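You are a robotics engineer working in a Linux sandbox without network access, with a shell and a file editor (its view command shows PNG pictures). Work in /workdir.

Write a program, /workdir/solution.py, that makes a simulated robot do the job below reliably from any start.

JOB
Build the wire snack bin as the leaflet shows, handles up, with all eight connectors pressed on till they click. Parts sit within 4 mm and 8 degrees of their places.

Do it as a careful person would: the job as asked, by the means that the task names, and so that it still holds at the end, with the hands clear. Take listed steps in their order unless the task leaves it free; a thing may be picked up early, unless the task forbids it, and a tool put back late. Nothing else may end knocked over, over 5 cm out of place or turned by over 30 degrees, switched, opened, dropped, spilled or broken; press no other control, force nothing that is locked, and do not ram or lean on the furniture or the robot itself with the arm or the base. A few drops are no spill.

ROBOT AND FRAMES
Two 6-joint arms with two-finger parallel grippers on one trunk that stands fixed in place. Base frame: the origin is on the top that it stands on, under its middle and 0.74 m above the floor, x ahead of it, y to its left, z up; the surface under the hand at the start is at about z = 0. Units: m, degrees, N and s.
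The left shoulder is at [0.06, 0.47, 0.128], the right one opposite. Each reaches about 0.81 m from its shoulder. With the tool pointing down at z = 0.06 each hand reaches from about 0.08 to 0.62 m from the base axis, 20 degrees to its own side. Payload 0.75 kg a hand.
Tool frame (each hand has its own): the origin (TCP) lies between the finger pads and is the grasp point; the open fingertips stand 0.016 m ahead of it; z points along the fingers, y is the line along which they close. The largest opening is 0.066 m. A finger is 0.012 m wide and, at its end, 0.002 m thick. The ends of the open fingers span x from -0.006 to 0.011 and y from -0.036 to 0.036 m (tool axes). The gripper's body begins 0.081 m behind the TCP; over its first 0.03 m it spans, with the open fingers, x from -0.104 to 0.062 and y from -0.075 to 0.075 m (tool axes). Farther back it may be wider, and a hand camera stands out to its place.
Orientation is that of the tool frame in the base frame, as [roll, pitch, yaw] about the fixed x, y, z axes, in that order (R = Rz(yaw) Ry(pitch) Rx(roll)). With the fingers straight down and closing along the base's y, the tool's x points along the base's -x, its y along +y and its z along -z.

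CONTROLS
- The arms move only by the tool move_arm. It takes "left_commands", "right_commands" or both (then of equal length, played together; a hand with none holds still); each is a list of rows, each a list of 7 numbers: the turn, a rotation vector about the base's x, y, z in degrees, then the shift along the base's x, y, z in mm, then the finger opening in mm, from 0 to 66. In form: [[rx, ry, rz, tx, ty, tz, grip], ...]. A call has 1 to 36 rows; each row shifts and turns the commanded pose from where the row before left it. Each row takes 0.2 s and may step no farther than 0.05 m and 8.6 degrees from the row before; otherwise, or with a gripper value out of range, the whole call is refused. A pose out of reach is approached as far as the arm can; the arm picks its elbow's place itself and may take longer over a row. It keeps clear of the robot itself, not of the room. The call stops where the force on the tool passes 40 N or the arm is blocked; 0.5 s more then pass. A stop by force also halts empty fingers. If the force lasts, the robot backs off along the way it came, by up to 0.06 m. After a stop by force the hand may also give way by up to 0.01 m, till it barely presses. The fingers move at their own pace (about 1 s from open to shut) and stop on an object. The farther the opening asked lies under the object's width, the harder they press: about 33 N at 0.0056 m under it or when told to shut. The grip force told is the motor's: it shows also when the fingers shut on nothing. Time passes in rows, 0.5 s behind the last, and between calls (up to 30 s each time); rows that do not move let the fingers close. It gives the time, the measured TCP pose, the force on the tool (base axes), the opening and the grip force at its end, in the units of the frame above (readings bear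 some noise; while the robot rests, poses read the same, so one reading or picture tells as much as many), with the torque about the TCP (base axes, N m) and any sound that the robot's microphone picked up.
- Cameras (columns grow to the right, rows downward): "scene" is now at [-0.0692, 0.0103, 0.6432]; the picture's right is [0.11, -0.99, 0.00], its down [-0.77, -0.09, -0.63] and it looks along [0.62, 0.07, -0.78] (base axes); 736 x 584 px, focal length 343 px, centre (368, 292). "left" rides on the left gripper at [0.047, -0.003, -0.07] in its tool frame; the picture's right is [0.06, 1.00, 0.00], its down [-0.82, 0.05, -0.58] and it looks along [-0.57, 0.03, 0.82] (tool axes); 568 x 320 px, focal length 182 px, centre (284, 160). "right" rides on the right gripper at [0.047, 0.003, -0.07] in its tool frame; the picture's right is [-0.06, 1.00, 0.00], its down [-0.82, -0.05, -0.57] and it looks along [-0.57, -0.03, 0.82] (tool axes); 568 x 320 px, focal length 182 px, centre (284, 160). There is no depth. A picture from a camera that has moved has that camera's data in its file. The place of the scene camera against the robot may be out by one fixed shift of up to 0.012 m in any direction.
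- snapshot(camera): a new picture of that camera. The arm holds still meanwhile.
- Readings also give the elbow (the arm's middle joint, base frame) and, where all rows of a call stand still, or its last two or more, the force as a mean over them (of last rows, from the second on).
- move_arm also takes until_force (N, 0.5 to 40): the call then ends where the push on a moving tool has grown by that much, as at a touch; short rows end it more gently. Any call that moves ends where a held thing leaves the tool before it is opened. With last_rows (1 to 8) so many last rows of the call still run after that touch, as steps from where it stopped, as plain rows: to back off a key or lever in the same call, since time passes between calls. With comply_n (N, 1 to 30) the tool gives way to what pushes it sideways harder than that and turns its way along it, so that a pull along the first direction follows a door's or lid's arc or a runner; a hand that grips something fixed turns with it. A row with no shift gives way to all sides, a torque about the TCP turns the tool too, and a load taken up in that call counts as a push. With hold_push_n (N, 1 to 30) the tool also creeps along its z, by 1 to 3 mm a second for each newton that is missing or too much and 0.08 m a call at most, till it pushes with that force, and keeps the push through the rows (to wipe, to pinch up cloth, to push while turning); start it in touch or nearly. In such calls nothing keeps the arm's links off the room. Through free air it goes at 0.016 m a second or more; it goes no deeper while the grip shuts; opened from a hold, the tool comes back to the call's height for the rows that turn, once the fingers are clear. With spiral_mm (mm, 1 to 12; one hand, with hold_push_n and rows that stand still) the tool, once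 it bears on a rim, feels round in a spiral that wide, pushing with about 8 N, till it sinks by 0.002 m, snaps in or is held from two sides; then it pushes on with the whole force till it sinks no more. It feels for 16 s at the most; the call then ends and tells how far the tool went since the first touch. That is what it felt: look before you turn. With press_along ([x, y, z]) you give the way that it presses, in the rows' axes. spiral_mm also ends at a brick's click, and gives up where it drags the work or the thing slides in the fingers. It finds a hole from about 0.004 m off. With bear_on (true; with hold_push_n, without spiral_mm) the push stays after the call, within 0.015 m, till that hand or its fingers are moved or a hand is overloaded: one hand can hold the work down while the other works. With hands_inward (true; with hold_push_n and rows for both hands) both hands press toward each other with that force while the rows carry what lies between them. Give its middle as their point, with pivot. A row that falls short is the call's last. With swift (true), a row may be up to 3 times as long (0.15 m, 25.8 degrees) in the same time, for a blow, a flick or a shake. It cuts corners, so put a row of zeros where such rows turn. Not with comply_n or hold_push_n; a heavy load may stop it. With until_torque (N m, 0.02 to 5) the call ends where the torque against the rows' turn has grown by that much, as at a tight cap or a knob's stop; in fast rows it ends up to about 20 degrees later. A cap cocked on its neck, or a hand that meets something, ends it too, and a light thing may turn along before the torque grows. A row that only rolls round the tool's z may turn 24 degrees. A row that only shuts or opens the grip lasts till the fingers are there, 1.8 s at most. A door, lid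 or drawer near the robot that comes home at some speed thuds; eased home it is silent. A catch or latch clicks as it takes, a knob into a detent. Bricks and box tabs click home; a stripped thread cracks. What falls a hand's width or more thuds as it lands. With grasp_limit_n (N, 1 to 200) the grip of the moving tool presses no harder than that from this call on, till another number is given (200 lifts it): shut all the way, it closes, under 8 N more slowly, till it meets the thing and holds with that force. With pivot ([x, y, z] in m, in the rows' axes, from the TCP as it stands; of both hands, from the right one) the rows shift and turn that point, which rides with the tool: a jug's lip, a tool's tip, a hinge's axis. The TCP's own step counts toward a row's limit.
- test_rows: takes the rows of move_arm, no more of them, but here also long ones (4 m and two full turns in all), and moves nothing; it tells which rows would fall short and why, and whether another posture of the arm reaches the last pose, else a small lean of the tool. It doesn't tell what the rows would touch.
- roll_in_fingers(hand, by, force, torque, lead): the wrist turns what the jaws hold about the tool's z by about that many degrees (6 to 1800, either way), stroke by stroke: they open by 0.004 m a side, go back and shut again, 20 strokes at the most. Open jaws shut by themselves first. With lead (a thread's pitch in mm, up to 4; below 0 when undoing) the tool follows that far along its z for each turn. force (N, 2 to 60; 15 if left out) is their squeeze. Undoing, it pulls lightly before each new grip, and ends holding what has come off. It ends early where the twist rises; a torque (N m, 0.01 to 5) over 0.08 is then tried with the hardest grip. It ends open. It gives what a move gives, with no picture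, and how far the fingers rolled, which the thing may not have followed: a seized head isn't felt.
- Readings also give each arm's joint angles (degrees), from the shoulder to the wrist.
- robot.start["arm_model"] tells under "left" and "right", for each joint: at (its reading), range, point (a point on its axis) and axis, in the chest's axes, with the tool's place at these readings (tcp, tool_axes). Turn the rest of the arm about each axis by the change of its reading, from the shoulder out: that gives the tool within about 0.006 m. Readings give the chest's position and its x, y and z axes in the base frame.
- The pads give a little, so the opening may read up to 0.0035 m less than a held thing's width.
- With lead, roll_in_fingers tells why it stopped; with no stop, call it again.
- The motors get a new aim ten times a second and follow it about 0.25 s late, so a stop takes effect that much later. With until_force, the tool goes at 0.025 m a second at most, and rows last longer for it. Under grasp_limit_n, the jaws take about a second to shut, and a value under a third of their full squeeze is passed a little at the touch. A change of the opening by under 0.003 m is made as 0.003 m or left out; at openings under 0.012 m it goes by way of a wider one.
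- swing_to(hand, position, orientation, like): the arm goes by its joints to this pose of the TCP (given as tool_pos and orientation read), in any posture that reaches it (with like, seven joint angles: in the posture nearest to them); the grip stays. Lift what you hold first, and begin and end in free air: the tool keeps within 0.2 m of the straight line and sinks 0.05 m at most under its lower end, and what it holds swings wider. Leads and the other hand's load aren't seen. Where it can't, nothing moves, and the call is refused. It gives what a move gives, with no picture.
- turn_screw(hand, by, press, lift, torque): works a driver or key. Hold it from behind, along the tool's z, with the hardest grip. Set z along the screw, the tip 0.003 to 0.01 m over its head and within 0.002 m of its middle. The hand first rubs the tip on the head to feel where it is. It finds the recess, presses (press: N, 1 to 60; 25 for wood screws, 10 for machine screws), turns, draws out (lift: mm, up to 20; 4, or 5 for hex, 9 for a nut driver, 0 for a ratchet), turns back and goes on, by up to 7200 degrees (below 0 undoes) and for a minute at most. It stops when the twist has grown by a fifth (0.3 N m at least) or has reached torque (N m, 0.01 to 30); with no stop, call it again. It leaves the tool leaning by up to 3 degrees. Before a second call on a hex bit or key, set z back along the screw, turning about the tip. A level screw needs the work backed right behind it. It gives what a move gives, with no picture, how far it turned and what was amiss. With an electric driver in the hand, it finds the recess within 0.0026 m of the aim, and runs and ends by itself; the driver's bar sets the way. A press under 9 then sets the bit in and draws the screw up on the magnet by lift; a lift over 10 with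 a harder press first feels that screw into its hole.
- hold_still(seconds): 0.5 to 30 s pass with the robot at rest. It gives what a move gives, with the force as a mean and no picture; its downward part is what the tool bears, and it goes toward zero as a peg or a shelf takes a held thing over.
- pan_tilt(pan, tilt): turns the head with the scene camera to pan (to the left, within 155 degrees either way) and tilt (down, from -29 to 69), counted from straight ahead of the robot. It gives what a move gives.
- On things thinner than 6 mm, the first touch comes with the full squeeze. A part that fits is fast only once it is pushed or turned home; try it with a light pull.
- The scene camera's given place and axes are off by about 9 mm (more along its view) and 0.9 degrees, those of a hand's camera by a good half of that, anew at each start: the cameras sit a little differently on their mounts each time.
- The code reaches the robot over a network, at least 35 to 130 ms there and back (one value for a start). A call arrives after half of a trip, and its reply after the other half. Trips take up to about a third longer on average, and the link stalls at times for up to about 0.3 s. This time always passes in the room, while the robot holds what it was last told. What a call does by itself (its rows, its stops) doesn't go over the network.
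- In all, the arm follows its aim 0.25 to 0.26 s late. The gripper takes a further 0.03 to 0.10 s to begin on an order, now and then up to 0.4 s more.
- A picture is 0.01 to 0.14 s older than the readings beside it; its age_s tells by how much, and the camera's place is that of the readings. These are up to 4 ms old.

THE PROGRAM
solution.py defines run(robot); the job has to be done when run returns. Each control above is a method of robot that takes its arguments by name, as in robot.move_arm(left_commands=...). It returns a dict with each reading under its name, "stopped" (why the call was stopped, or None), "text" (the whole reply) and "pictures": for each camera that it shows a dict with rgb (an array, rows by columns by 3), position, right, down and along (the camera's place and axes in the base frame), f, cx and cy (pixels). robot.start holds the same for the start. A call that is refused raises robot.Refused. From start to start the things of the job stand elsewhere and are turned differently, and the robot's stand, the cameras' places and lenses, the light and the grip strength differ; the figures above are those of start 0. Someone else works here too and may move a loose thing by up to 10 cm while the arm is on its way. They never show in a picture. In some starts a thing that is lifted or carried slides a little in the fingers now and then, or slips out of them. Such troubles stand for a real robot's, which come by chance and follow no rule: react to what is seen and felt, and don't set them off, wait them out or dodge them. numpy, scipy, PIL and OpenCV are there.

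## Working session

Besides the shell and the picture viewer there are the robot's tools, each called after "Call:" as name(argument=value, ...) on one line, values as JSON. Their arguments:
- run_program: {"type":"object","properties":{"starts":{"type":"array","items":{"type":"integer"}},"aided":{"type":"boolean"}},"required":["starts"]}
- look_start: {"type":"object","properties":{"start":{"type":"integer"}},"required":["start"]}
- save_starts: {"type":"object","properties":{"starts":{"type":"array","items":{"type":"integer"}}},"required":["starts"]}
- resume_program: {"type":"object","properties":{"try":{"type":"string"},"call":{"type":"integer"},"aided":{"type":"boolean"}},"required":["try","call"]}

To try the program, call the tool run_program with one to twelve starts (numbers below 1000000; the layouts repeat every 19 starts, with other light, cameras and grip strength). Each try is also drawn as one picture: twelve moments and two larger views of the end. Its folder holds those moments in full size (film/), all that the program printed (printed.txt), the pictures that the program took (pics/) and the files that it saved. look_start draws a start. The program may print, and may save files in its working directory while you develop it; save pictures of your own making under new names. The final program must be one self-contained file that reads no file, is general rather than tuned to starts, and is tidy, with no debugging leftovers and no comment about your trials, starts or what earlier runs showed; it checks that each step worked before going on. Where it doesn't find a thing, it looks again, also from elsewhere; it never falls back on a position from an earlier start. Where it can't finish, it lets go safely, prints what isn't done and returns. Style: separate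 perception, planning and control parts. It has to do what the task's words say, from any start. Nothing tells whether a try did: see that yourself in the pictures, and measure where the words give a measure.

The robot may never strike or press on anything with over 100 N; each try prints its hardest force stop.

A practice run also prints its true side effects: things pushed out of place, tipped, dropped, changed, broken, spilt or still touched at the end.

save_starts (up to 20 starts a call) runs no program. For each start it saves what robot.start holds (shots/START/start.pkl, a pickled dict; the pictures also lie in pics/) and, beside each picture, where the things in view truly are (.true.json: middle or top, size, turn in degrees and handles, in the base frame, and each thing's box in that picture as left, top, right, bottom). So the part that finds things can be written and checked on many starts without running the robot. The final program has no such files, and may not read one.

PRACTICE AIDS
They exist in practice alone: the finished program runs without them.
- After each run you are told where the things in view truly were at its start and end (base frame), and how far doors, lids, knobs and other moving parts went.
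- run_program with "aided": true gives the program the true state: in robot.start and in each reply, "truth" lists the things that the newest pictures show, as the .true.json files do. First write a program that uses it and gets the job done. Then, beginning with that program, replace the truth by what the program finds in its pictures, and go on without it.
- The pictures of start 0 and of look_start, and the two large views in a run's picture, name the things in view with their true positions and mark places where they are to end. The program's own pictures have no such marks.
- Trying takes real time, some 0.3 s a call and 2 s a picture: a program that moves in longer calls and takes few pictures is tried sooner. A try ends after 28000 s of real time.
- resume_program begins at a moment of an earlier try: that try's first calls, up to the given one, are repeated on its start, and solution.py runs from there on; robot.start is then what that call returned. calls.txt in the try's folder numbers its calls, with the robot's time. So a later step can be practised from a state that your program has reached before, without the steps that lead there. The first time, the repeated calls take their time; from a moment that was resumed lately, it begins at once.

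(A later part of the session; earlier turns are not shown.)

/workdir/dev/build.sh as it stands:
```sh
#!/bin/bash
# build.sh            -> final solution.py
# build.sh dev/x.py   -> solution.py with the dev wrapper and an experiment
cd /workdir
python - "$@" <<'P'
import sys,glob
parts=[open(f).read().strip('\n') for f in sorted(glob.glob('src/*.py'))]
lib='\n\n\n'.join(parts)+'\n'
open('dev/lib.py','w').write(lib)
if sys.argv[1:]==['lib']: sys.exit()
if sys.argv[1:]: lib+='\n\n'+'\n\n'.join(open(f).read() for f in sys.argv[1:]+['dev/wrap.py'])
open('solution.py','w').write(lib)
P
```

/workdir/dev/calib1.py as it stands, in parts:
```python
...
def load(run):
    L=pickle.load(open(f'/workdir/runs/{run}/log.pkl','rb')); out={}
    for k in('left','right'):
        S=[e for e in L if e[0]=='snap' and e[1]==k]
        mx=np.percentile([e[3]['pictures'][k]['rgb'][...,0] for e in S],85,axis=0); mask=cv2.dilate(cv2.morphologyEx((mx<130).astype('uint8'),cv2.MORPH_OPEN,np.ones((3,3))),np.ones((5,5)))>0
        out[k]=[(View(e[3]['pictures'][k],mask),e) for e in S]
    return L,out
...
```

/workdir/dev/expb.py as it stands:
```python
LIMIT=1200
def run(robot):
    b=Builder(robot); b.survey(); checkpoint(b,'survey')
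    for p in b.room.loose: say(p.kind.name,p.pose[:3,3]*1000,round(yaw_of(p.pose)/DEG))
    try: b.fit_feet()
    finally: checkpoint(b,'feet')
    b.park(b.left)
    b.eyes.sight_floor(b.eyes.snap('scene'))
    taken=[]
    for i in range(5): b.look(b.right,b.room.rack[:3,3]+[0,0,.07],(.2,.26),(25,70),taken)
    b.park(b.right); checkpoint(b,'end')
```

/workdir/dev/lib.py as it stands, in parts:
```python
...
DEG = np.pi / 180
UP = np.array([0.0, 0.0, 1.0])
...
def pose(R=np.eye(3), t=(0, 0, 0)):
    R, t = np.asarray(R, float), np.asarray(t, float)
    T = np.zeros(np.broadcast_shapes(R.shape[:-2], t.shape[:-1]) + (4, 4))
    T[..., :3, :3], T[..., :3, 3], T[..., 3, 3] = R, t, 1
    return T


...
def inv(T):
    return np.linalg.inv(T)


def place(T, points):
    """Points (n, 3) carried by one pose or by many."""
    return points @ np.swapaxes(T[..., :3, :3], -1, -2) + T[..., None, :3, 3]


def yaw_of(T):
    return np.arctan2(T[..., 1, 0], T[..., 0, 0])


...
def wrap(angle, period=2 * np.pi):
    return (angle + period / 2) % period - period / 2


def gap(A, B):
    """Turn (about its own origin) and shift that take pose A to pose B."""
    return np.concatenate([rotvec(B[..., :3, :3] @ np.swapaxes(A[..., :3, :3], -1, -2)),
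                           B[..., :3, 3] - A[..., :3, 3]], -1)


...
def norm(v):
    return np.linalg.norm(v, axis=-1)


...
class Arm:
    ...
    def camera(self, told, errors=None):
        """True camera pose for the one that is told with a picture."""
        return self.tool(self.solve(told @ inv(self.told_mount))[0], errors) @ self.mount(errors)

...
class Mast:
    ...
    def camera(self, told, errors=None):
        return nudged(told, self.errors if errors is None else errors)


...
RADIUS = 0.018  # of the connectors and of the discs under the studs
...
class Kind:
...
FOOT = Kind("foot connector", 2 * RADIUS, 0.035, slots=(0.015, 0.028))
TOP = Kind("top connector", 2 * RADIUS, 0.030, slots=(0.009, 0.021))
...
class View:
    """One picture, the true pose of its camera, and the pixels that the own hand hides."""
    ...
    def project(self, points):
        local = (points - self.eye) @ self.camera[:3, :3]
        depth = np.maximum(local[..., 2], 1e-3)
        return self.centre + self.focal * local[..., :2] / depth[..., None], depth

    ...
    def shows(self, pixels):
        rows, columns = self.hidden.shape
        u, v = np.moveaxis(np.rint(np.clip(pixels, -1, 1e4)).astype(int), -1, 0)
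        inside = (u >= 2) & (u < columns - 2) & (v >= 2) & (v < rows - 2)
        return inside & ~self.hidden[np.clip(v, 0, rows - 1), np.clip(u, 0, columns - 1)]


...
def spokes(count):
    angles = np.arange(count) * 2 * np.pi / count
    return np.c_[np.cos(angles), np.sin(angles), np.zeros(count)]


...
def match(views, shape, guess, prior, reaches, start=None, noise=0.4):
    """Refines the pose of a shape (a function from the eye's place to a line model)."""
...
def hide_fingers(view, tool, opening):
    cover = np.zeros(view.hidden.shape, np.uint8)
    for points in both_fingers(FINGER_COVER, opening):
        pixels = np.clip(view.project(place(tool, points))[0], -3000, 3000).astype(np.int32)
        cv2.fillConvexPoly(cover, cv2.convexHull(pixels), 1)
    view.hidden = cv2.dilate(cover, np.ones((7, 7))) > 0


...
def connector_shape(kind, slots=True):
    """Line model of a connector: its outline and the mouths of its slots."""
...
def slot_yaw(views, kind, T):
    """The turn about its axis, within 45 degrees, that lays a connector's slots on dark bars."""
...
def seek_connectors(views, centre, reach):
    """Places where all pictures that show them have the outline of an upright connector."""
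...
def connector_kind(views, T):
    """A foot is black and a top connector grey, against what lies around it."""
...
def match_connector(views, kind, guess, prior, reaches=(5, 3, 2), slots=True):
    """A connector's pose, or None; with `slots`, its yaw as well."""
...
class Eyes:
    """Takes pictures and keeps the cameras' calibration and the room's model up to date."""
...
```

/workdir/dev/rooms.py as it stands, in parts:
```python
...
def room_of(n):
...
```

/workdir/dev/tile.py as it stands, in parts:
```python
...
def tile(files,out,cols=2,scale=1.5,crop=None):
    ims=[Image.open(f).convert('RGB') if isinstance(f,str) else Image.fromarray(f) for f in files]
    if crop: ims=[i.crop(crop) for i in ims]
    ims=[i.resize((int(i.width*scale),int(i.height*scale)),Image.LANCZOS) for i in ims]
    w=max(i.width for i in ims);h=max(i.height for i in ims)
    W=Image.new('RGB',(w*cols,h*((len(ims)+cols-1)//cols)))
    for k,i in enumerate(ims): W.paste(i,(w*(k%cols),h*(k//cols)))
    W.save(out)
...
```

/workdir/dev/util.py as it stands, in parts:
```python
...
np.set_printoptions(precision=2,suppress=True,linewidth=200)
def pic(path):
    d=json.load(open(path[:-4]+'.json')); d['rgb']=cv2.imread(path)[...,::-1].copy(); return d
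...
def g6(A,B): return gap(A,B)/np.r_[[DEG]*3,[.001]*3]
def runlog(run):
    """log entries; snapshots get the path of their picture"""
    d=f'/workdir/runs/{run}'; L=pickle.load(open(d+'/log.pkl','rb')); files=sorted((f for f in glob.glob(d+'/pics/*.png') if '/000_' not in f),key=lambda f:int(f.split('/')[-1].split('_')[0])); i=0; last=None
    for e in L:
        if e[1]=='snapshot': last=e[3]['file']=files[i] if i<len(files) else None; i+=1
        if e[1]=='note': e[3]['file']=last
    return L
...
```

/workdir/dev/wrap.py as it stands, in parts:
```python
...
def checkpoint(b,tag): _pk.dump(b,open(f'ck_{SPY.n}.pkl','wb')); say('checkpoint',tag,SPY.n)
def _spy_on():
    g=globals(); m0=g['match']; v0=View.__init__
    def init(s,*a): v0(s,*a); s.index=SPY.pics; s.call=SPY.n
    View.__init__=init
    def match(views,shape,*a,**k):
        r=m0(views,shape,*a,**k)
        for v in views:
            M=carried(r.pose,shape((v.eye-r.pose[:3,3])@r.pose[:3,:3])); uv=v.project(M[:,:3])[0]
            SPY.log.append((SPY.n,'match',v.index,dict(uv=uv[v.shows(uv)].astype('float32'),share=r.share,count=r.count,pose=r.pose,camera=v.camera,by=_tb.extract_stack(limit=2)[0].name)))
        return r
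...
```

Call:
run_program(starts=[8,1], aided=true)

```text
start 8: the program ran to its end; ended at 97 s after 44 calls; force stops 0; side effects: none; picture: runs/008_start8/film.png
truly, at the start (base frame, m): wire floor panel middle [0.493, 0.085, 0.008], turned 148.0 degrees; long wire panel middle [0.516, -0.285, 0.073], turned 178.0 degrees; short wire panel middle [0.518, -0.238, 0.062], turned 178.0 degrees; long wire panel middle [0.52, -0.19, 0.073], turned 178.0 degrees; short wire panel middle [0.521, -0.142, 0.062], turned 178.0 degrees; foot connector middle [0.33, 0.479, 0.018], turned 123.0 degrees; top connector middle [0.475, 0.341, 0.019], turned 90.0 degrees; foot connector middle [0.599, 0.399, 0.022], turned -52.0 degrees; top connector middle [0.417, 0.345, 0.019], turned 132.0 degrees; foot connector middle [0.542, 0.342, 0.022], turned 90.0 degrees; top connector middle [0.408, 0.425, 0.019], turned -170.0 degrees; foot connector middle [0.542, 0.422, 0.022], turned 90.0 degrees; top connector middle [0.332, 0.385, 0.015], turned -162.0 degrees; wire bin leaflet middle [0.207, 0.124, 0.133], turned 88.0 degrees; panel tray middle [0.518, -0.216, 0.011], turned 88.0 degrees; connector tray middle [0.509, 0.382, 0.006], turned 90.0 degrees
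truly, at the end (base frame, m): wire floor panel middle [0.493, 0.085, 0.008], turned 148.0 degrees; long wire panel middle [0.516, -0.285, 0.073], turned 178.0 degrees; short wire panel middle [0.518, -0.238, 0.062], turned 178.0 degrees; long wire panel middle [0.52, -0.19, 0.073], turned 178.0 degrees; short wire panel middle [0.521, -0.142, 0.062], turned 178.0 degrees; foot connector middle [0.33, 0.479, 0.018], turned 123.0 degrees; top connector middle [0.475, 0.341, 0.019], turned 90.0 degrees; foot connector middle [0.599, 0.399, 0.022], turned -52.0 degrees; top connector middle [0.417, 0.345, 0.019], turned 132.0 degrees; foot connector middle [0.542, 0.342, 0.022], turned 90.0 degrees; top connector middle [0.408, 0.425, 0.019], turned -170.0 degrees; foot connector middle [0.542, 0.422, 0.022], turned 90.0 degrees; top connector middle [0.332, 0.385, 0.015], turned -162.0 degrees; connector tray middle [0.509, 0.382, 0.006], turned 90.0 degrees; panel tray middle [0.518, -0.216, 0.011], turned 88.0 degrees
Traceback (most recent call last):
  File "solution.py", line 1598, in run
    try: _run(SPY)
         ~~~~^^^^^
  File "solution.py", line 1513, in run
    b=Builder(robot); b.survey(); checkpoint(b,'survey')
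                                  ~~~~~~~~~~^^^^^^^^^^^^
  File "solution.py", line 1548, in checkpoint
    def checkpoint(b,tag): _pk.dump(b,open(f'ck_{SPY.n}.pkl','wb')); say('checkpoint',tag,SPY.n)
                           ~~~~~~~~^^^^^^^^^^^^^^^^^^^^^^^^^^^^^^^^
_pickle.PicklingError: Can't pickle <class '<run_path>.Builder'>: import of module '<run_path>' failed

calls 44 pics 20 wall 88 cpu 8

start 1: the program ran to its end; ended at 107 s after 44 calls; force stops 0; side effects: none; picture: runs/008_start1/film.png
truly, at the start (base frame, m): wire floor panel middle [0.505, 0.113, 0.008], turned 126.0 degrees; long wire panel middle [0.486, -0.285, 0.073], turned 173.0 degrees; short wire panel middle [0.492, -0.238, 0.062], turned 173.0 degrees; long wire panel middle [0.498, -0.19, 0.073], turned 173.0 degrees; short wire panel middle [0.504, -0.142, 0.062], turned 173.0 degrees; foot connector middle [0.623, 0.412, 0.022], turned 108.0 degrees; top connector middle [0.322, 0.375, 0.015], turned 3.0 degrees; foot connector middle [0.614, 0.479, 0.022], turned -125.0 degrees; top connector middle [0.494, 0.486, 0.019], turned -48.0 degrees; foot connector middle [0.558, 0.386, 0.022], turned 93.0 degrees; top connector middle [0.337, 0.457, 0.015], turned -149.0 degrees; foot connector middle [0.554, 0.466, 0.022], turned 93.0 degrees; top connector middle [0.42, 0.459, 0.019], turned 93.0 degrees; wire bin leaflet middle [0.191, 0.087, 0.133], turned 87.0 degrees; connector tray middle [0.523, 0.424, 0.006], turned 93.0 degrees; panel tray middle [0.495, -0.216, 0.011], turned 83.0 degrees
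truly, at the end (base frame, m): wire floor panel middle [0.505, 0.113, 0.008], turned 126.0 degrees; long wire panel middle [0.486, -0.285, 0.073], turned 173.0 degrees; short wire panel middle [0.492, -0.238, 0.062], turned 173.0 degrees; long wire panel middle [0.498, -0.19, 0.073], turned 173.0 degrees; short wire panel middle [0.504, -0.142, 0.062], turned 173.0 degrees; foot connector middle [0.623, 0.412, 0.022], turned 108.0 degrees; top connector middle [0.322, 0.375, 0.015], turned 3.0 degrees; foot connector middle [0.614, 0.479, 0.022], turned -125.0 degrees; top connector middle [0.494, 0.486, 0.019], turned -48.0 degrees; foot connector middle [0.558, 0.386, 0.022], turned 93.0 degrees; top connector middle [0.337, 0.457, 0.015], turned -149.0 degrees; foot connector middle [0.554, 0.466, 0.022], turned 93.0 degrees; top connector middle [0.42, 0.459, 0.019], turned 93.0 degrees; connector tray middle [0.523, 0.424, 0.006], turned 93.0 degrees; panel tray middle [0.495, -0.216, 0.011], turned 83.0 degrees
Traceback (most recent call last):
  File "solution.py", line 1598, in run
    try: _run(SPY)
         ~~~~^^^^^
  File "solution.py", line 1513, in run
    b=Builder(robot); b.survey(); checkpoint(b,'survey')
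                                  ~~~~~~~~~~^^^^^^^^^^^^
  File "solution.py", line 1548, in checkpoint
    def checkpoint(b,tag): _pk.dump(b,open(f'ck_{SPY.n}.pkl','wb')); say('checkpoint',tag,SPY.n)
                           ~~~~~~~~^^^^^^^^^^^^^^^^^^^^^^^^^^^^^^^^
_pickle.PicklingError: Can't pickle <class '<run_path>.Builder'>: import of module '<run_path>' failed

calls 44 pics 20 wall 100 cpu 8
```

```bash
cd /workdir; python - <<'E'
s=open('dev/wrap.py').read()
s=s.replace("def _spy_on():\n","""def _as_lib():
    import sys,types
    m=types.ModuleType('lib'); m.__dict__.update(globals()); sys.modules['lib']=m
    for o in list(globals().values()):
        if getattr(o,'__module__',None)==__name__ and isinstance(o,(type,types.FunctionType)): o.__module__='lib'
    Kind.__reduce__=lambda s:[n for n in('FOOT','TOP','LONG','SHORT') if globals()[n] is s][0]
def restore(path):
    b=_pk.load(open(path,'rb')); return b
def _spy_on():
    _as_lib()
""")
open('dev/wrap.py','w').write(s)
s=open('dev/util.py').read()
s=s.replace("def pic(path)","import lib; lib._get_spy=lambda:None\ndef pic(path)")
s+='''def overlay(run,idx,s=2,by=None,crop=None):
    """picture number idx (1-based, order of snapshots) with the logged matches"""
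    L=runlog(run); f=[e[3]['file'] for e in L if e[1]=='snapshot'][idx-1]
    img=cv2.resize(cv2.imread(f)[...,::-1],None,fx=s,fy=s,interpolation=cv2.INTER_CUBIC); txt=[]
    for e in L:
        if e[1]=='match' and e[2]==idx and (by is None or e[3]['by'] in by):
            col=(0,255,0) if e[3]['share']>.7 else (255,255,0) if e[3]['share']>.5 else (255,0,0)
            for u in (e[3]['uv']+.5)*s-.5: cv2.circle(img,(int(round(u[0]*8)),int(round(u[1]*8))),6,col,-1,cv2.LINE_AA,3)
            txt.append('%s %.2f'%(e[3]['by'][-9:],e[3]['share']))
    if crop: img=img[crop[1]*s:crop[3]*s,crop[0]*s:crop[2]*s].copy()
    cv2.putText(img,'#%d '%idx+' '.join(txt)[:110],(4,14),0,.45,(0,255,255),1)
    return img
'''
open('dev/util.py','w').write(s)
E
cat dev/tile.py; cat runs/008_start8/trace.txt; cat runs/008_start1/trace.txt; dev/build.sh dev/expb.py
```

```text
import sys
from PIL import Image
def tile(files,out,cols=2,scale=1.5,crop=None):
    ims=[Image.open(f).convert('RGB') if isinstance(f,str) else Image.fromarray(f) for f in files]
    if crop: ims=[i.crop(crop) for i in ims]
    ims=[i.resize((int(i.width*scale),int(i.height*scale)),Image.LANCZOS) for i in ims]
    w=max(i.width for i in ims);h=max(i.height for i in ims)
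    W=Image.new('RGB',(w*cols,h*((len(ims)+cols-1)//cols)))
    for k,i in enumerate(ims): W.paste(i,(w*(k%cols),h*(k//cols)))
    W.save(out)
if __name__=='__main__':
    tile(sys.argv[4:],sys.argv[1],int(sys.argv[2]),float(sys.argv[3]))
0 survey wall 0 cpu 1
2 look_over_table wall 5 cpu 1
   3 sight_floor scene#1 True
   3 sight_fixtures scene#1 True
3 calibrate right wall 6 cpu 1
   5 sight_fingers right#2 None
   5 sight_floor right#2 True [ -0.38 -12.26  -6.26] cost 8 n 1
   7 sight_fingers right#3 None
   7 sight_floor right#3 True [-0.52 -3.2   0.84] cost 13 n 1
   9 sight_fingers right#4 None
   9 sight_floor right#4 True [ 0.18  0.97 -1.63] cost 20 n 1
   11 sight_fingers right#5 None
   11 sight_floor right#5 True [-0.11 -0.83  0.07] cost 22 n 1
   13 sight_fingers right#6 None
   13 sight_floor right#6 True [-0.06 -0.52 -0.37] cost 27 n 1
   15 sight_fingers right#7 None
   15 sight_floor right#7 True [0.03 0.22 0.2 ] cost 28 n 1
16 calibrate left wall 30 cpu 2
   18 sight_fingers left#8 None
   18 sight_floor left#8 True [-0.07  0.82 -2.81] cost 34 n 1
   20 sight_fingers left#9 None
   20 sight_floor left#9 True [-0.12  1.36 -0.45] cost 36 n 1
   22 sight_fingers left#10 None
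   22 sight_floor left#10 True [-0.03  0.11  0.73] cost 38 n 1
   24 sight_fingers left#11 None
   24 sight_floor left#11 True [-0.01  0.21 -0.26] cost 40 n 1
   27 sight_fingers left#12 None
   27 sight_floor left#12 True [ 0.02 -0.17 -0.12] cost 43 n 1
   29 sight_fingers left#13 None
   29 sight_floor left#13 True [ 0.01 -0.07 -0.13] cost 46 n 1
30 look_over_table wall 63 cpu 4
   31 sight_floor scene#14 True [0.01 0.03 0.01] cost 47 n 1
   31 sight_fixtures scene#14 True
31 find_connectors wall 64 cpu 5
   38 sight_connectors None
   40 sight_connectors None
   42 sight_connectors None
   44 sight_connectors None
Traceback (most recent call last):
  File "solution.py", line 1598, in run
    try: _run(SPY)
         ~~~~^^^^^
  File "solution.py", line 1513, in run
    b=Builder(robot); b.survey(); checkpoint(b,'survey')
                                  ~~~~~~~~~~^^^^^^^^^^^^
  File "solution.py", line 1548, in checkpoint
    def checkpoint(b,tag): _pk.dump(b,open(f'ck_{SPY.n}.pkl','wb')); say('checkpoint',tag,SPY.n)
                           ~~~~~~~~^^^^^^^^^^^^^^^^^^^^^^^^^^^^^^^^
_pickle.PicklingError: Can't pickle <class '<run_path>.Builder'>: import of module '<run_path>' failed

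0 survey wall 0 cpu 1
2 look_over_table wall 8 cpu 1
   3 sight_floor scene#1 True
   3 sight_fixtures scene#1 True
3 calibrate right wall 9 cpu 1
   5 sight_fingers right#2 None
   5 sight_floor right#2 True [ 0.44  4.26 11.93] cost 5 n 1
   7 sight_fingers right#3 None
   7 sight_floor right#3 True [0.05 0.64 0.31] cost 9 n 1
   9 sight_fingers right#4 None
   9 sight_floor right#4 True [ 0.09  0.13 -2.78] cost 14 n 1
   11 sight_fingers right#5 None
   11 sight_floor right#5 True [-0.11 -0.98  1.29] cost 20 n 1
   13 sight_fingers right#6 None
   13 sight_floor right#6 True [0.02 0.24 0.13] cost 21 n 1
   16 sight_fingers right#7 None
   16 sight_floor right#7 True [ 0.01 -0.02  0.02] cost 21 n 1
17 calibrate left wall 44 cpu 2
   19 sight_fingers left#8 None
   19 sight_floor left#8 True [-0.18  3.54 -1.49] cost 32 n 1
   21 sight_fingers left#9 None
   21 sight_floor left#9 True [-0.07  0.84  0.36] cost 34 n 1
   23 sight_fingers left#10 None
   23 sight_floor left#10 True [-0.13  1.45 -0.97] cost 36 n 1
   25 sight_fingers left#11 None
   25 sight_floor left#11 True [-0.04  0.3   0.27] cost 39 n 1
   27 sight_fingers left#12 None
   27 sight_floor left#12 True [ 0.03 -0.41  0.24] cost 41 n 1
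   29 sight_fingers left#13 None
   29 sight_floor left#13 True [ 0.01 -0.08  0.03] cost 41 n 1
30 look_over_table wall 69 cpu 4
   31 sight_floor scene#14 True [ 0.   -0.03 -0.02] cost 41 n 1
   31 sight_fixtures scene#14 True
31 find_connectors wall 70 cpu 5
   38 sight_connectors None
   40 sight_connectors None
   42 sight_connectors None
   44 sight_connectors None
Traceback (most recent call last):
  File "solution.py", line 1598, in run
    try: _run(SPY)
         ~~~~^^^^^
  File "solution.py", line 1513, in run
    b=Builder(robot); b.survey(); checkpoint(b,'survey')
                                  ~~~~~~~~~~^^^^^^^^^^^^
  File "solution.py", line 1548, in checkpoint
    def checkpoint(b,tag): _pk.dump(b,open(f'ck_{SPY.n}.pkl','wb')); say('checkpoint',tag,SPY.n)
                           ~~~~~~~~^^^^^^^^^^^^^^^^^^^^^^^^^^^^^^^^
_pickle.PicklingError: Can't pickle <class '<run_path>.Builder'>: import of module '<run_path>' failed
```

```bash
cd /workdir; cat > /tmp/t1.py <<'E'
import sys; sys.path.insert(0,'/workdir/dev')
from util import *
tile([overlay('008_start8',i,1,by=[]) for i in range(15,21)],'pics/a.png',2,1.5)
E
python /tmp/t1.py
```

```text
(no output)
```

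View /workdir/pics/a.png

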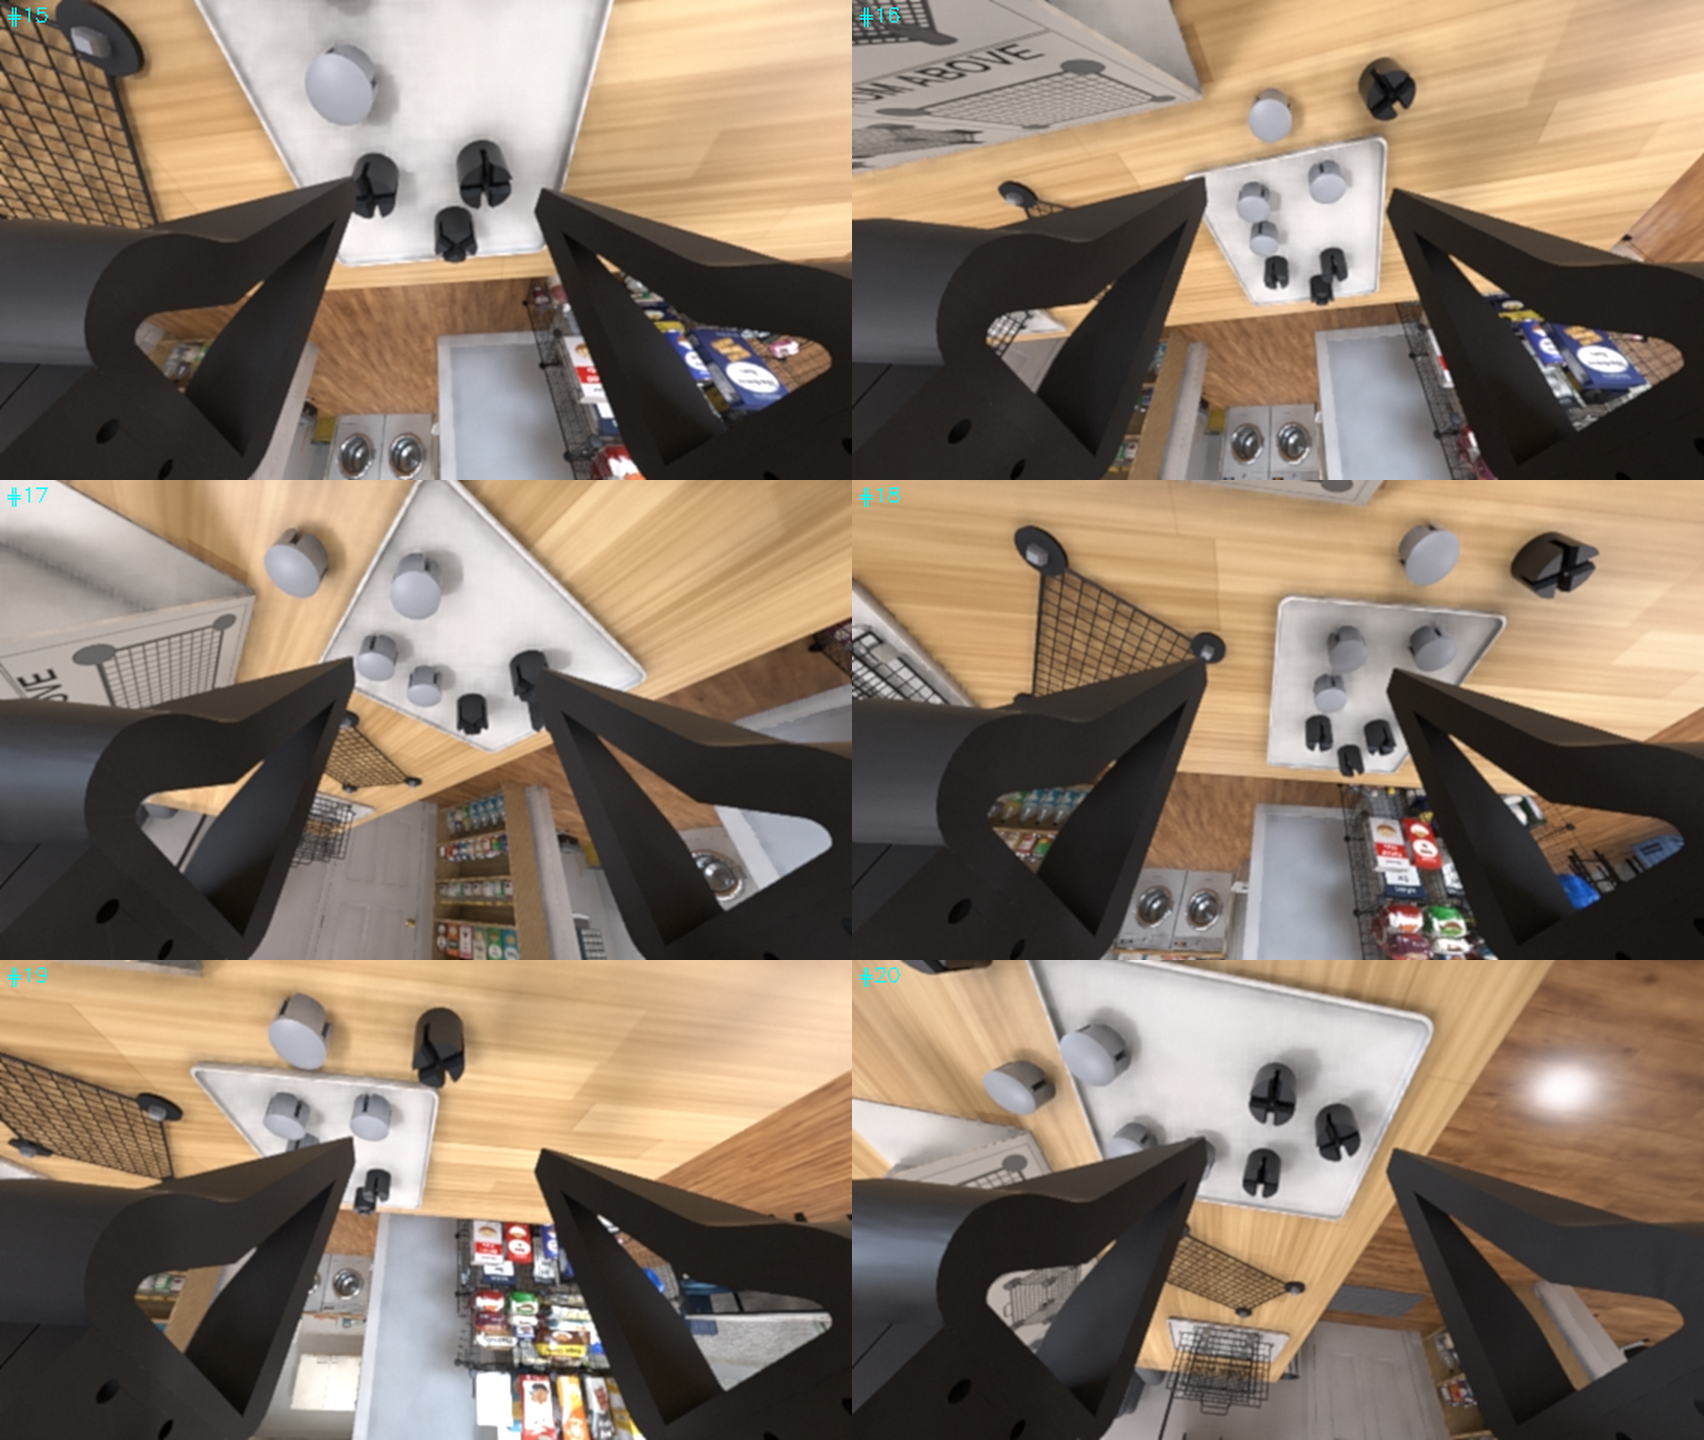

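```bash
cd /workdir; cat >> dev/util.py <<'E'
def view_of(run,idx,L=None):
    L=L or runlog(run); f=[e[3]['file'] for e in L if e[1]=='snapshot'][idx-1]
    d=[e[3] for e in L if e[1]=='view' and e[2]==idx][-1]; v=View(pic(f),d['name']); v.camera=d['camera']; v.info=d; v.index=idx
    if v.name!='scene': hide_fingers(v,v.camera@inv(d['mount'][v.name]),d['width'][v.name])
    return v
E
cat > /tmp/t1.py <<'E'
import sys; sys.path.insert(0,'/workdir/dev')
from rooms import *
for run,n in ('008_start8',8),('008_start1',1):
    R,A,B=room_of(n); L=runlog(run); V=[view_of(run,i,L) for i in range(15,21)]
    true=[p for p in R.loose if p.kind.slots]
    for vs in V[:3],V:
        t0=time.time(); G=seek_connectors(vs,R.tray[:2,3]-[.07,0],.28); print(run,len(G),time.time()-t0)
        for g in G:
            t=min(true,key=lambda p:norm(p.pose[:2,3]-g[:2,3])); k=connector_kind(vs,g)
            m=match(vs,connector_shape(k,False),g,Eyes.STANDING,(5,3,2)); y=slot_yaw(vs,k,m.pose); f=match_connector(vs,k,g,Eyes.STANDING)
            print('  ',t.kind.name[:3],k.name[:3],g6(t.pose,g)[3:],'%.2f %d'%(m.share,m.count),g6(t.pose,m.pose)[3:],'yaw %.1f c %.2f'%(wrap(y[0]+yaw_of(m.pose)-yaw_of(t.pose),np.pi/2)/DEG,y[1]),f and ('%.2f'%f.share,round(wrap(yaw_of(f.pose)-yaw_of(t.pose),np.pi/2)/DEG,1)))
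    if n==8:
        ims=[]
        for v in V[:4]:
            im=v.rgb.copy(); im[v.hidden]=im[v.hidden]*.6+[80,0,0]; ims.append(im.astype('uint8'))
        tile(ims,'pics/a.png',2,1.2)
E
python /tmp/t1.py
```

```text
008_start8 16 0.30297350883483887
   foo foo [-5.  3. -1.] 0.21 34 [-7.08  2.2  -2.32] yaw 0.4 c 0.30 ('0.74', np.float64(-1.4))
   foo foo [-5.  3. -1.] 0.61 85 [-7.37  2.29 -1.84] yaw 1.2 c 0.06 None
   foo foo [-9.  1.  3.] 0.00 0 [-10.08   1.39   2.94] yaw 1.6 c 0.55 ('0.93', np.float64(1.5))
   foo foo [-5.  1. -1.] 0.69 111 [-7.82  2.   -1.48] yaw 0.5 c 0.51 ('0.72', np.float64(0.4))
   top top [-9.  4. -1.] 0.73 117 [-7.5   2.05 -4.52] yaw -1.6 c 0.29 ('0.71', np.float64(-1.2))
   top top [-10.   4.  -1.] 0.63 151 [-6.98  2.28 -4.48] yaw 0.6 c 0.27 ('0.77', np.float64(-0.0))
   foo top [  76. -240.   -1.] 0.34 28 [  72.74 -241.92    0.34] yaw 21.2 c 0.01 None
   top top [-9.  6. -1.] 0.47 71 [-7.69  2.42 -2.83] yaw -0.1 c 0.31 ('0.75', np.float64(-0.4))
   foo top [  10. -219.   -1.] 0.33 27 [   8.02 -221.41   -0.84] yaw -28.1 c -0.00 None
   top top [  15. -135.   -1.] 0.33 36 [  14.48 -134.71   -3.55] yaw 27.6 c 0.02 None
   top top [-11.   2.   3.] 0.40 63 [-8.36  2.28 -2.93] yaw 0.6 c 0.25 ('0.80', np.float64(0.8))
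   foo top [ 151. -147.   -1.] 0.34 55 [ 159.68 -148.48   -2.51] yaw -27.8 c -0.01 None
   foo top [ 151. -201.   -1.] 0.33 54 [ 160.95 -201.35   -5.05] yaw -40.7 c -0.01 None
   top top [   2. -179.   -1.] 0.41 66 [   1.94 -181.22   -2.37] yaw -6.3 c -0.00 None
   foo top [40. 43. -1.] 0.14 23 [38.45 39.77 -1.37] yaw 25.4 c -0.00 None
   foo foo [  34. -180.   -1.] 0.19 16 [  33.13 -178.67   -1.46] yaw 15.6 c -0.01 None
008_start8 16 0.5553576946258545
   foo foo [-5.  3. -1.] 0.46 132 [-7.44  2.04 -1.9 ] yaw -1.0 c 0.40 ('0.70', np.float64(-1.6))
   foo foo [-9.  1.  3.] 0.73 144 [-8.34  2.31 -0.81] yaw 1.9 c 0.53 ('0.77', np.float64(1.4))
   foo foo [-8.  1. -1.] 0.52 178 [-8.1   2.24 -1.3 ] yaw 0.1 c 0.46 ('0.66', np.float64(0.7))
   foo foo [-8.  3. -1.] 0.42 133 [-8.77  2.46 -1.48] yaw -0.5 c 0.19 ('0.59', np.float64(1.1))
   foo top [118. 243.  -1.] 0.32 26 [122.43 243.93   1.75] yaw -20.9 c -0.01 None
   top top [-9.  4. -1.] 0.59 227 [-8.04  2.39 -4.16] yaw -1.0 c 0.37 ('0.67', np.float64(-0.3))
   top top [-9.  3. -1.] 0.60 191 [-7.08  1.96 -4.31] yaw -0.7 c 0.31 ('0.68', np.float64(-0.2))
   top top [-10.   4.  -1.] 0.63 219 [-6.96  2.38 -4.3 ] yaw 0.7 c 0.25 ('0.73', np.float64(0.1))
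   foo top [ 97. 222.  -1.] 0.42 37 [101.82 221.92   1.78] yaw -24.3 c 0.01 None
   foo top [  76. -240.   -1.] 0.37 60 [  75.71 -246.12   -2.18] yaw 10.7 c -0.06 None
   foo foo [100. 177.  -1.] 0.43 46 [107.13 185.41  -5.07] yaw 42.5 c 0.06 None
   foo top [ 85. 264.  -1.] 0.55 45 [ 88.4  271.44   0.51] yaw 23.6 c 0.06 None
   top top [-5.  8.  3.] 0.23 91 [-6.28  5.85  0.43] yaw -6.4 c 0.08 None
   foo top [ 163. -231.   -1.] 0.23 56 [ 165.91 -239.16   -5.41] yaw -25.9 c -0.01 None
   top top [  15. -135.   -1.] 0.51 129 [  14.73 -136.71   -4.39] yaw 29.1 c -0.00 None
   top top [ -15. -210.   -1.] 0.40 58 [ -14.89 -209.34    0.23] yaw 2.0 c 0.02 None
008_start1 16 0.28288793563842773
   foo foo [ 8. -5. -1.] 0.28 51 [ 7.54 -5.99 -2.78] yaw -0.5 c 0.54 ('0.94', np.float64(-0.8))
   foo foo [12. -7. -1.] 0.78 104 [ 7.37 -6.29 -1.32] yaw 1.0 c 0.46 ('0.88', np.float64(-0.9))
   foo foo [ 9. -7. -1.] 0.01 2 [ 7.95 -6.5  -3.2 ] yaw 0.6 c 0.43 ('0.76', np.float64(-0.5))
   top top [ 8. -3. -1.] 0.66 103 [ 9.16 -4.25 -4.65] yaw 0.1 c 0.31 ('0.79', np.float64(-0.4))
   foo foo [114. 139.  -1.] 0.27 16 [113.54 139.39  -1.49] yaw -3.1 c 0.13 None
   top top [ 6. -6. -1.] 0.70 142 [ 8.53 -4.88 -4.27] yaw -0.8 c 0.45 ('0.74', np.float64(-0.7))
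   foo top [ -52. -140.   -1.] 0.48 77 [ -53.35 -141.85   -3.34] yaw -4.1 c 0.00 None
   foo top [21. 29. -1.] 0.49 79 [18.33 27.8   1.79] yaw -31.2 c -0.03 None
   foo top [  87. -262.   -1.] 0.47 53 [  90.95 -267.76   -2.86] yaw -18.2 c -0.00 None
   top top [10.  6.  3.] 0.37 59 [ 8.78  2.   -0.12] yaw -0.5 c 0.17 None
   foo top [  81. -163.   -1.] 0.33 54 [  80.34 -165.49    2.79] yaw 34.7 c 0.01 None
   foo top [ -73. -176.   -1.] 0.49 69 [ -70.95 -178.13   -2.87] yaw -42.5 c -0.01 None
   foo foo [12. -8. -1.] 0.00 0 [ 9.16 -6.77 -2.46] yaw -2.7 c 0.52 ('0.74', np.float64(-0.1))
   foo top [ 57. -46.  -1.] 0.36 72 [ 58.79 -46.22  -0.64] yaw -24.9 c -0.00 None
   foo top [-106.  -98.   -1.] 0.01 1 [-108.18  -97.53   -0.36] yaw -43.0 c 0.00 None
   foo top [-9. 26. -1.] 0.29 46 [-13.68  26.74   5.74] yaw 2.2 c -0.02 None
008_start1 16 0.5426888465881348
   foo foo [ 8. -5. -1.] 0.11 39 [13.78  5.4  -5.25] yaw 20.7 c 0.03 None
   foo foo [ 9. -7. -1.] 0.70 223 [ 8.01 -6.13 -1.65] yaw -0.9 c 0.53 ('0.75', np.float64(-1.0))
   foo foo [ 9. -7. -1.] 0.70 211 [ 8.05 -6.51 -1.67] yaw 0.4 c 0.53 ('0.77', np.float64(0.2))
   top top [ 8. -3. -1.] 0.41 138 [ 8.17 -3.92 -3.  ] yaw -2.1 c 0.41 ('0.75', np.float64(-1.0))
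   foo foo [12. -8. -1.] 0.70 207 [ 8.66 -6.94 -1.78] yaw -3.0 c 0.52 ('0.73', np.float64(-1.0))
   foo top [ -55. -143.   -1.] 0.28 86 [ -53.85 -142.57   -4.56] yaw -26.7 c -0.01 None
   top top [ 9. -3. -1.] 0.32 116 [ 8.92 -5.33 -3.54] yaw -1.4 c 0.43 ('0.74', np.float64(-1.1))
   foo top [  90. -268.   -1.] 0.45 88 [  89.65 -266.13    6.5 ] yaw -12.7 c 0.00 None
   top top [10.  6.  3.] 0.15 59 [9.18 5.14 2.56] yaw -28.9 c 0.11 None
   top top [  58. -213.    3.] 0.39 57 [  60.98 -219.05   -0.87] yaw -1.6 c 0.04 None
   top top [-140.  -93.    3.] 0.26 19 [-140.21  -91.06    4.04] yaw 11.7 c -0.00 None
   foo top [  93. -202.   -1.] 0.33 79 [  94.24 -204.34   -2.86] yaw 5.3 c -0.02 None
   top top [ 121. -195.    3.] 0.41 76 [ 122.41 -197.99    1.12] yaw -42.5 c 0.06 None
   foo top [  93. -151.   -1.] 0.37 109 [  92.75 -152.66   -4.23] yaw -5.4 c -0.01 None
   foo top [  93. -115.   -1.] 0.33 131 [  99.81 -119.73   -7.61] yaw -2.2 c -0.01 None
   foo top [ -73. -176.   -1.] 0.43 153 [ -70.91 -177.36   -2.72] yaw -40.5 c -0.05 None
```

View /workdir/pics/a.png

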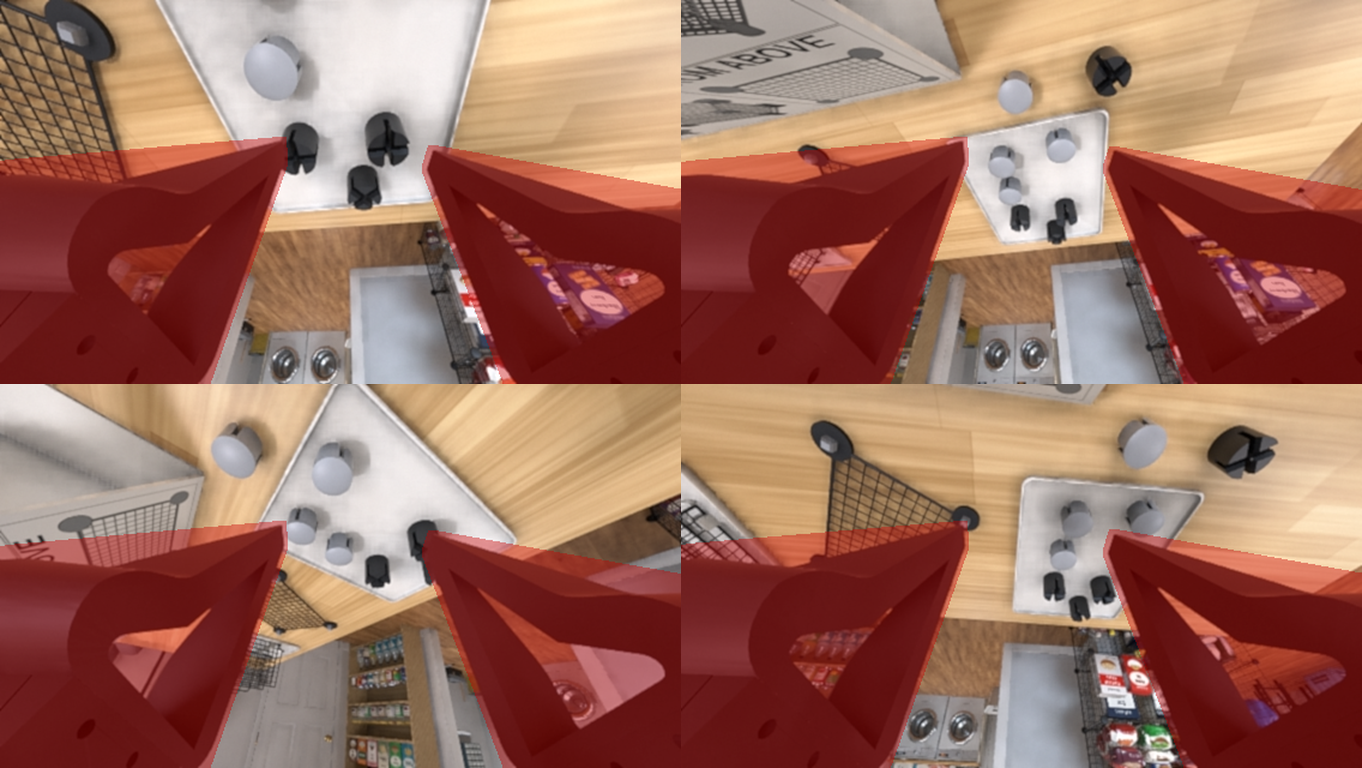

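```bash
cd /workdir; cat > /tmp/t1.py <<'E'
import sys; sys.path.insert(0,'/workdir/dev')
from rooms import *
ims=[]
for run,n in ('008_start8',8),('008_start1',1):
    R,A,B=room_of(n); L=runlog(run); V=[view_of(run,i,L) for i in range(15,21)]
    off=gap(R.floor,V[0].info['floor'])[3:]; print(off*1000)
    c=[]
    for p in R.loose:
        if not p.kind.slots: continue
        for v in V:
            uv,d=v.project(p.pose[:3,3]+off+.016*UP)
            if v.shows(uv) and 30<uv[0]<538 and 28<uv[1]: c.append((d,uv,v,p))
    c.sort(key=lambda e:e[0])
    for k in TOP,FOOT:
      for d,uv,v,p in [e for e in c if e[3].kind is k][:5]:
        h=int(.034*v.focal/d); M=np.array([[150/h,0,150-uv[0]*150/h],[0,150/h,150-uv[1]*150/h]])
        im=cv2.warpAffine(v.rgb,M,(300,300),flags=cv2.INTER_CUBIC); im=(np.clip(im/255,0,1)**.7*255).astype('uint8')
        T=pose(t=off)@p.pose
        for z in 0,k.height:
          for u in v.project(place(T,spokes(24)*RADIUS+z*UP))[0]: cv2.circle(im,tuple(np.rint(M@np.r_[u,1]).astype(int)),1,(255,0,0) if z else (0,255,0),-1)
        ims.append(im)
tile(ims,'pics/a.png',5,1)
E
python /tmp/t1.py
```

```text
[-7.26  1.78  0.  ]
[ 3.52 -5.69  0.  ]
```

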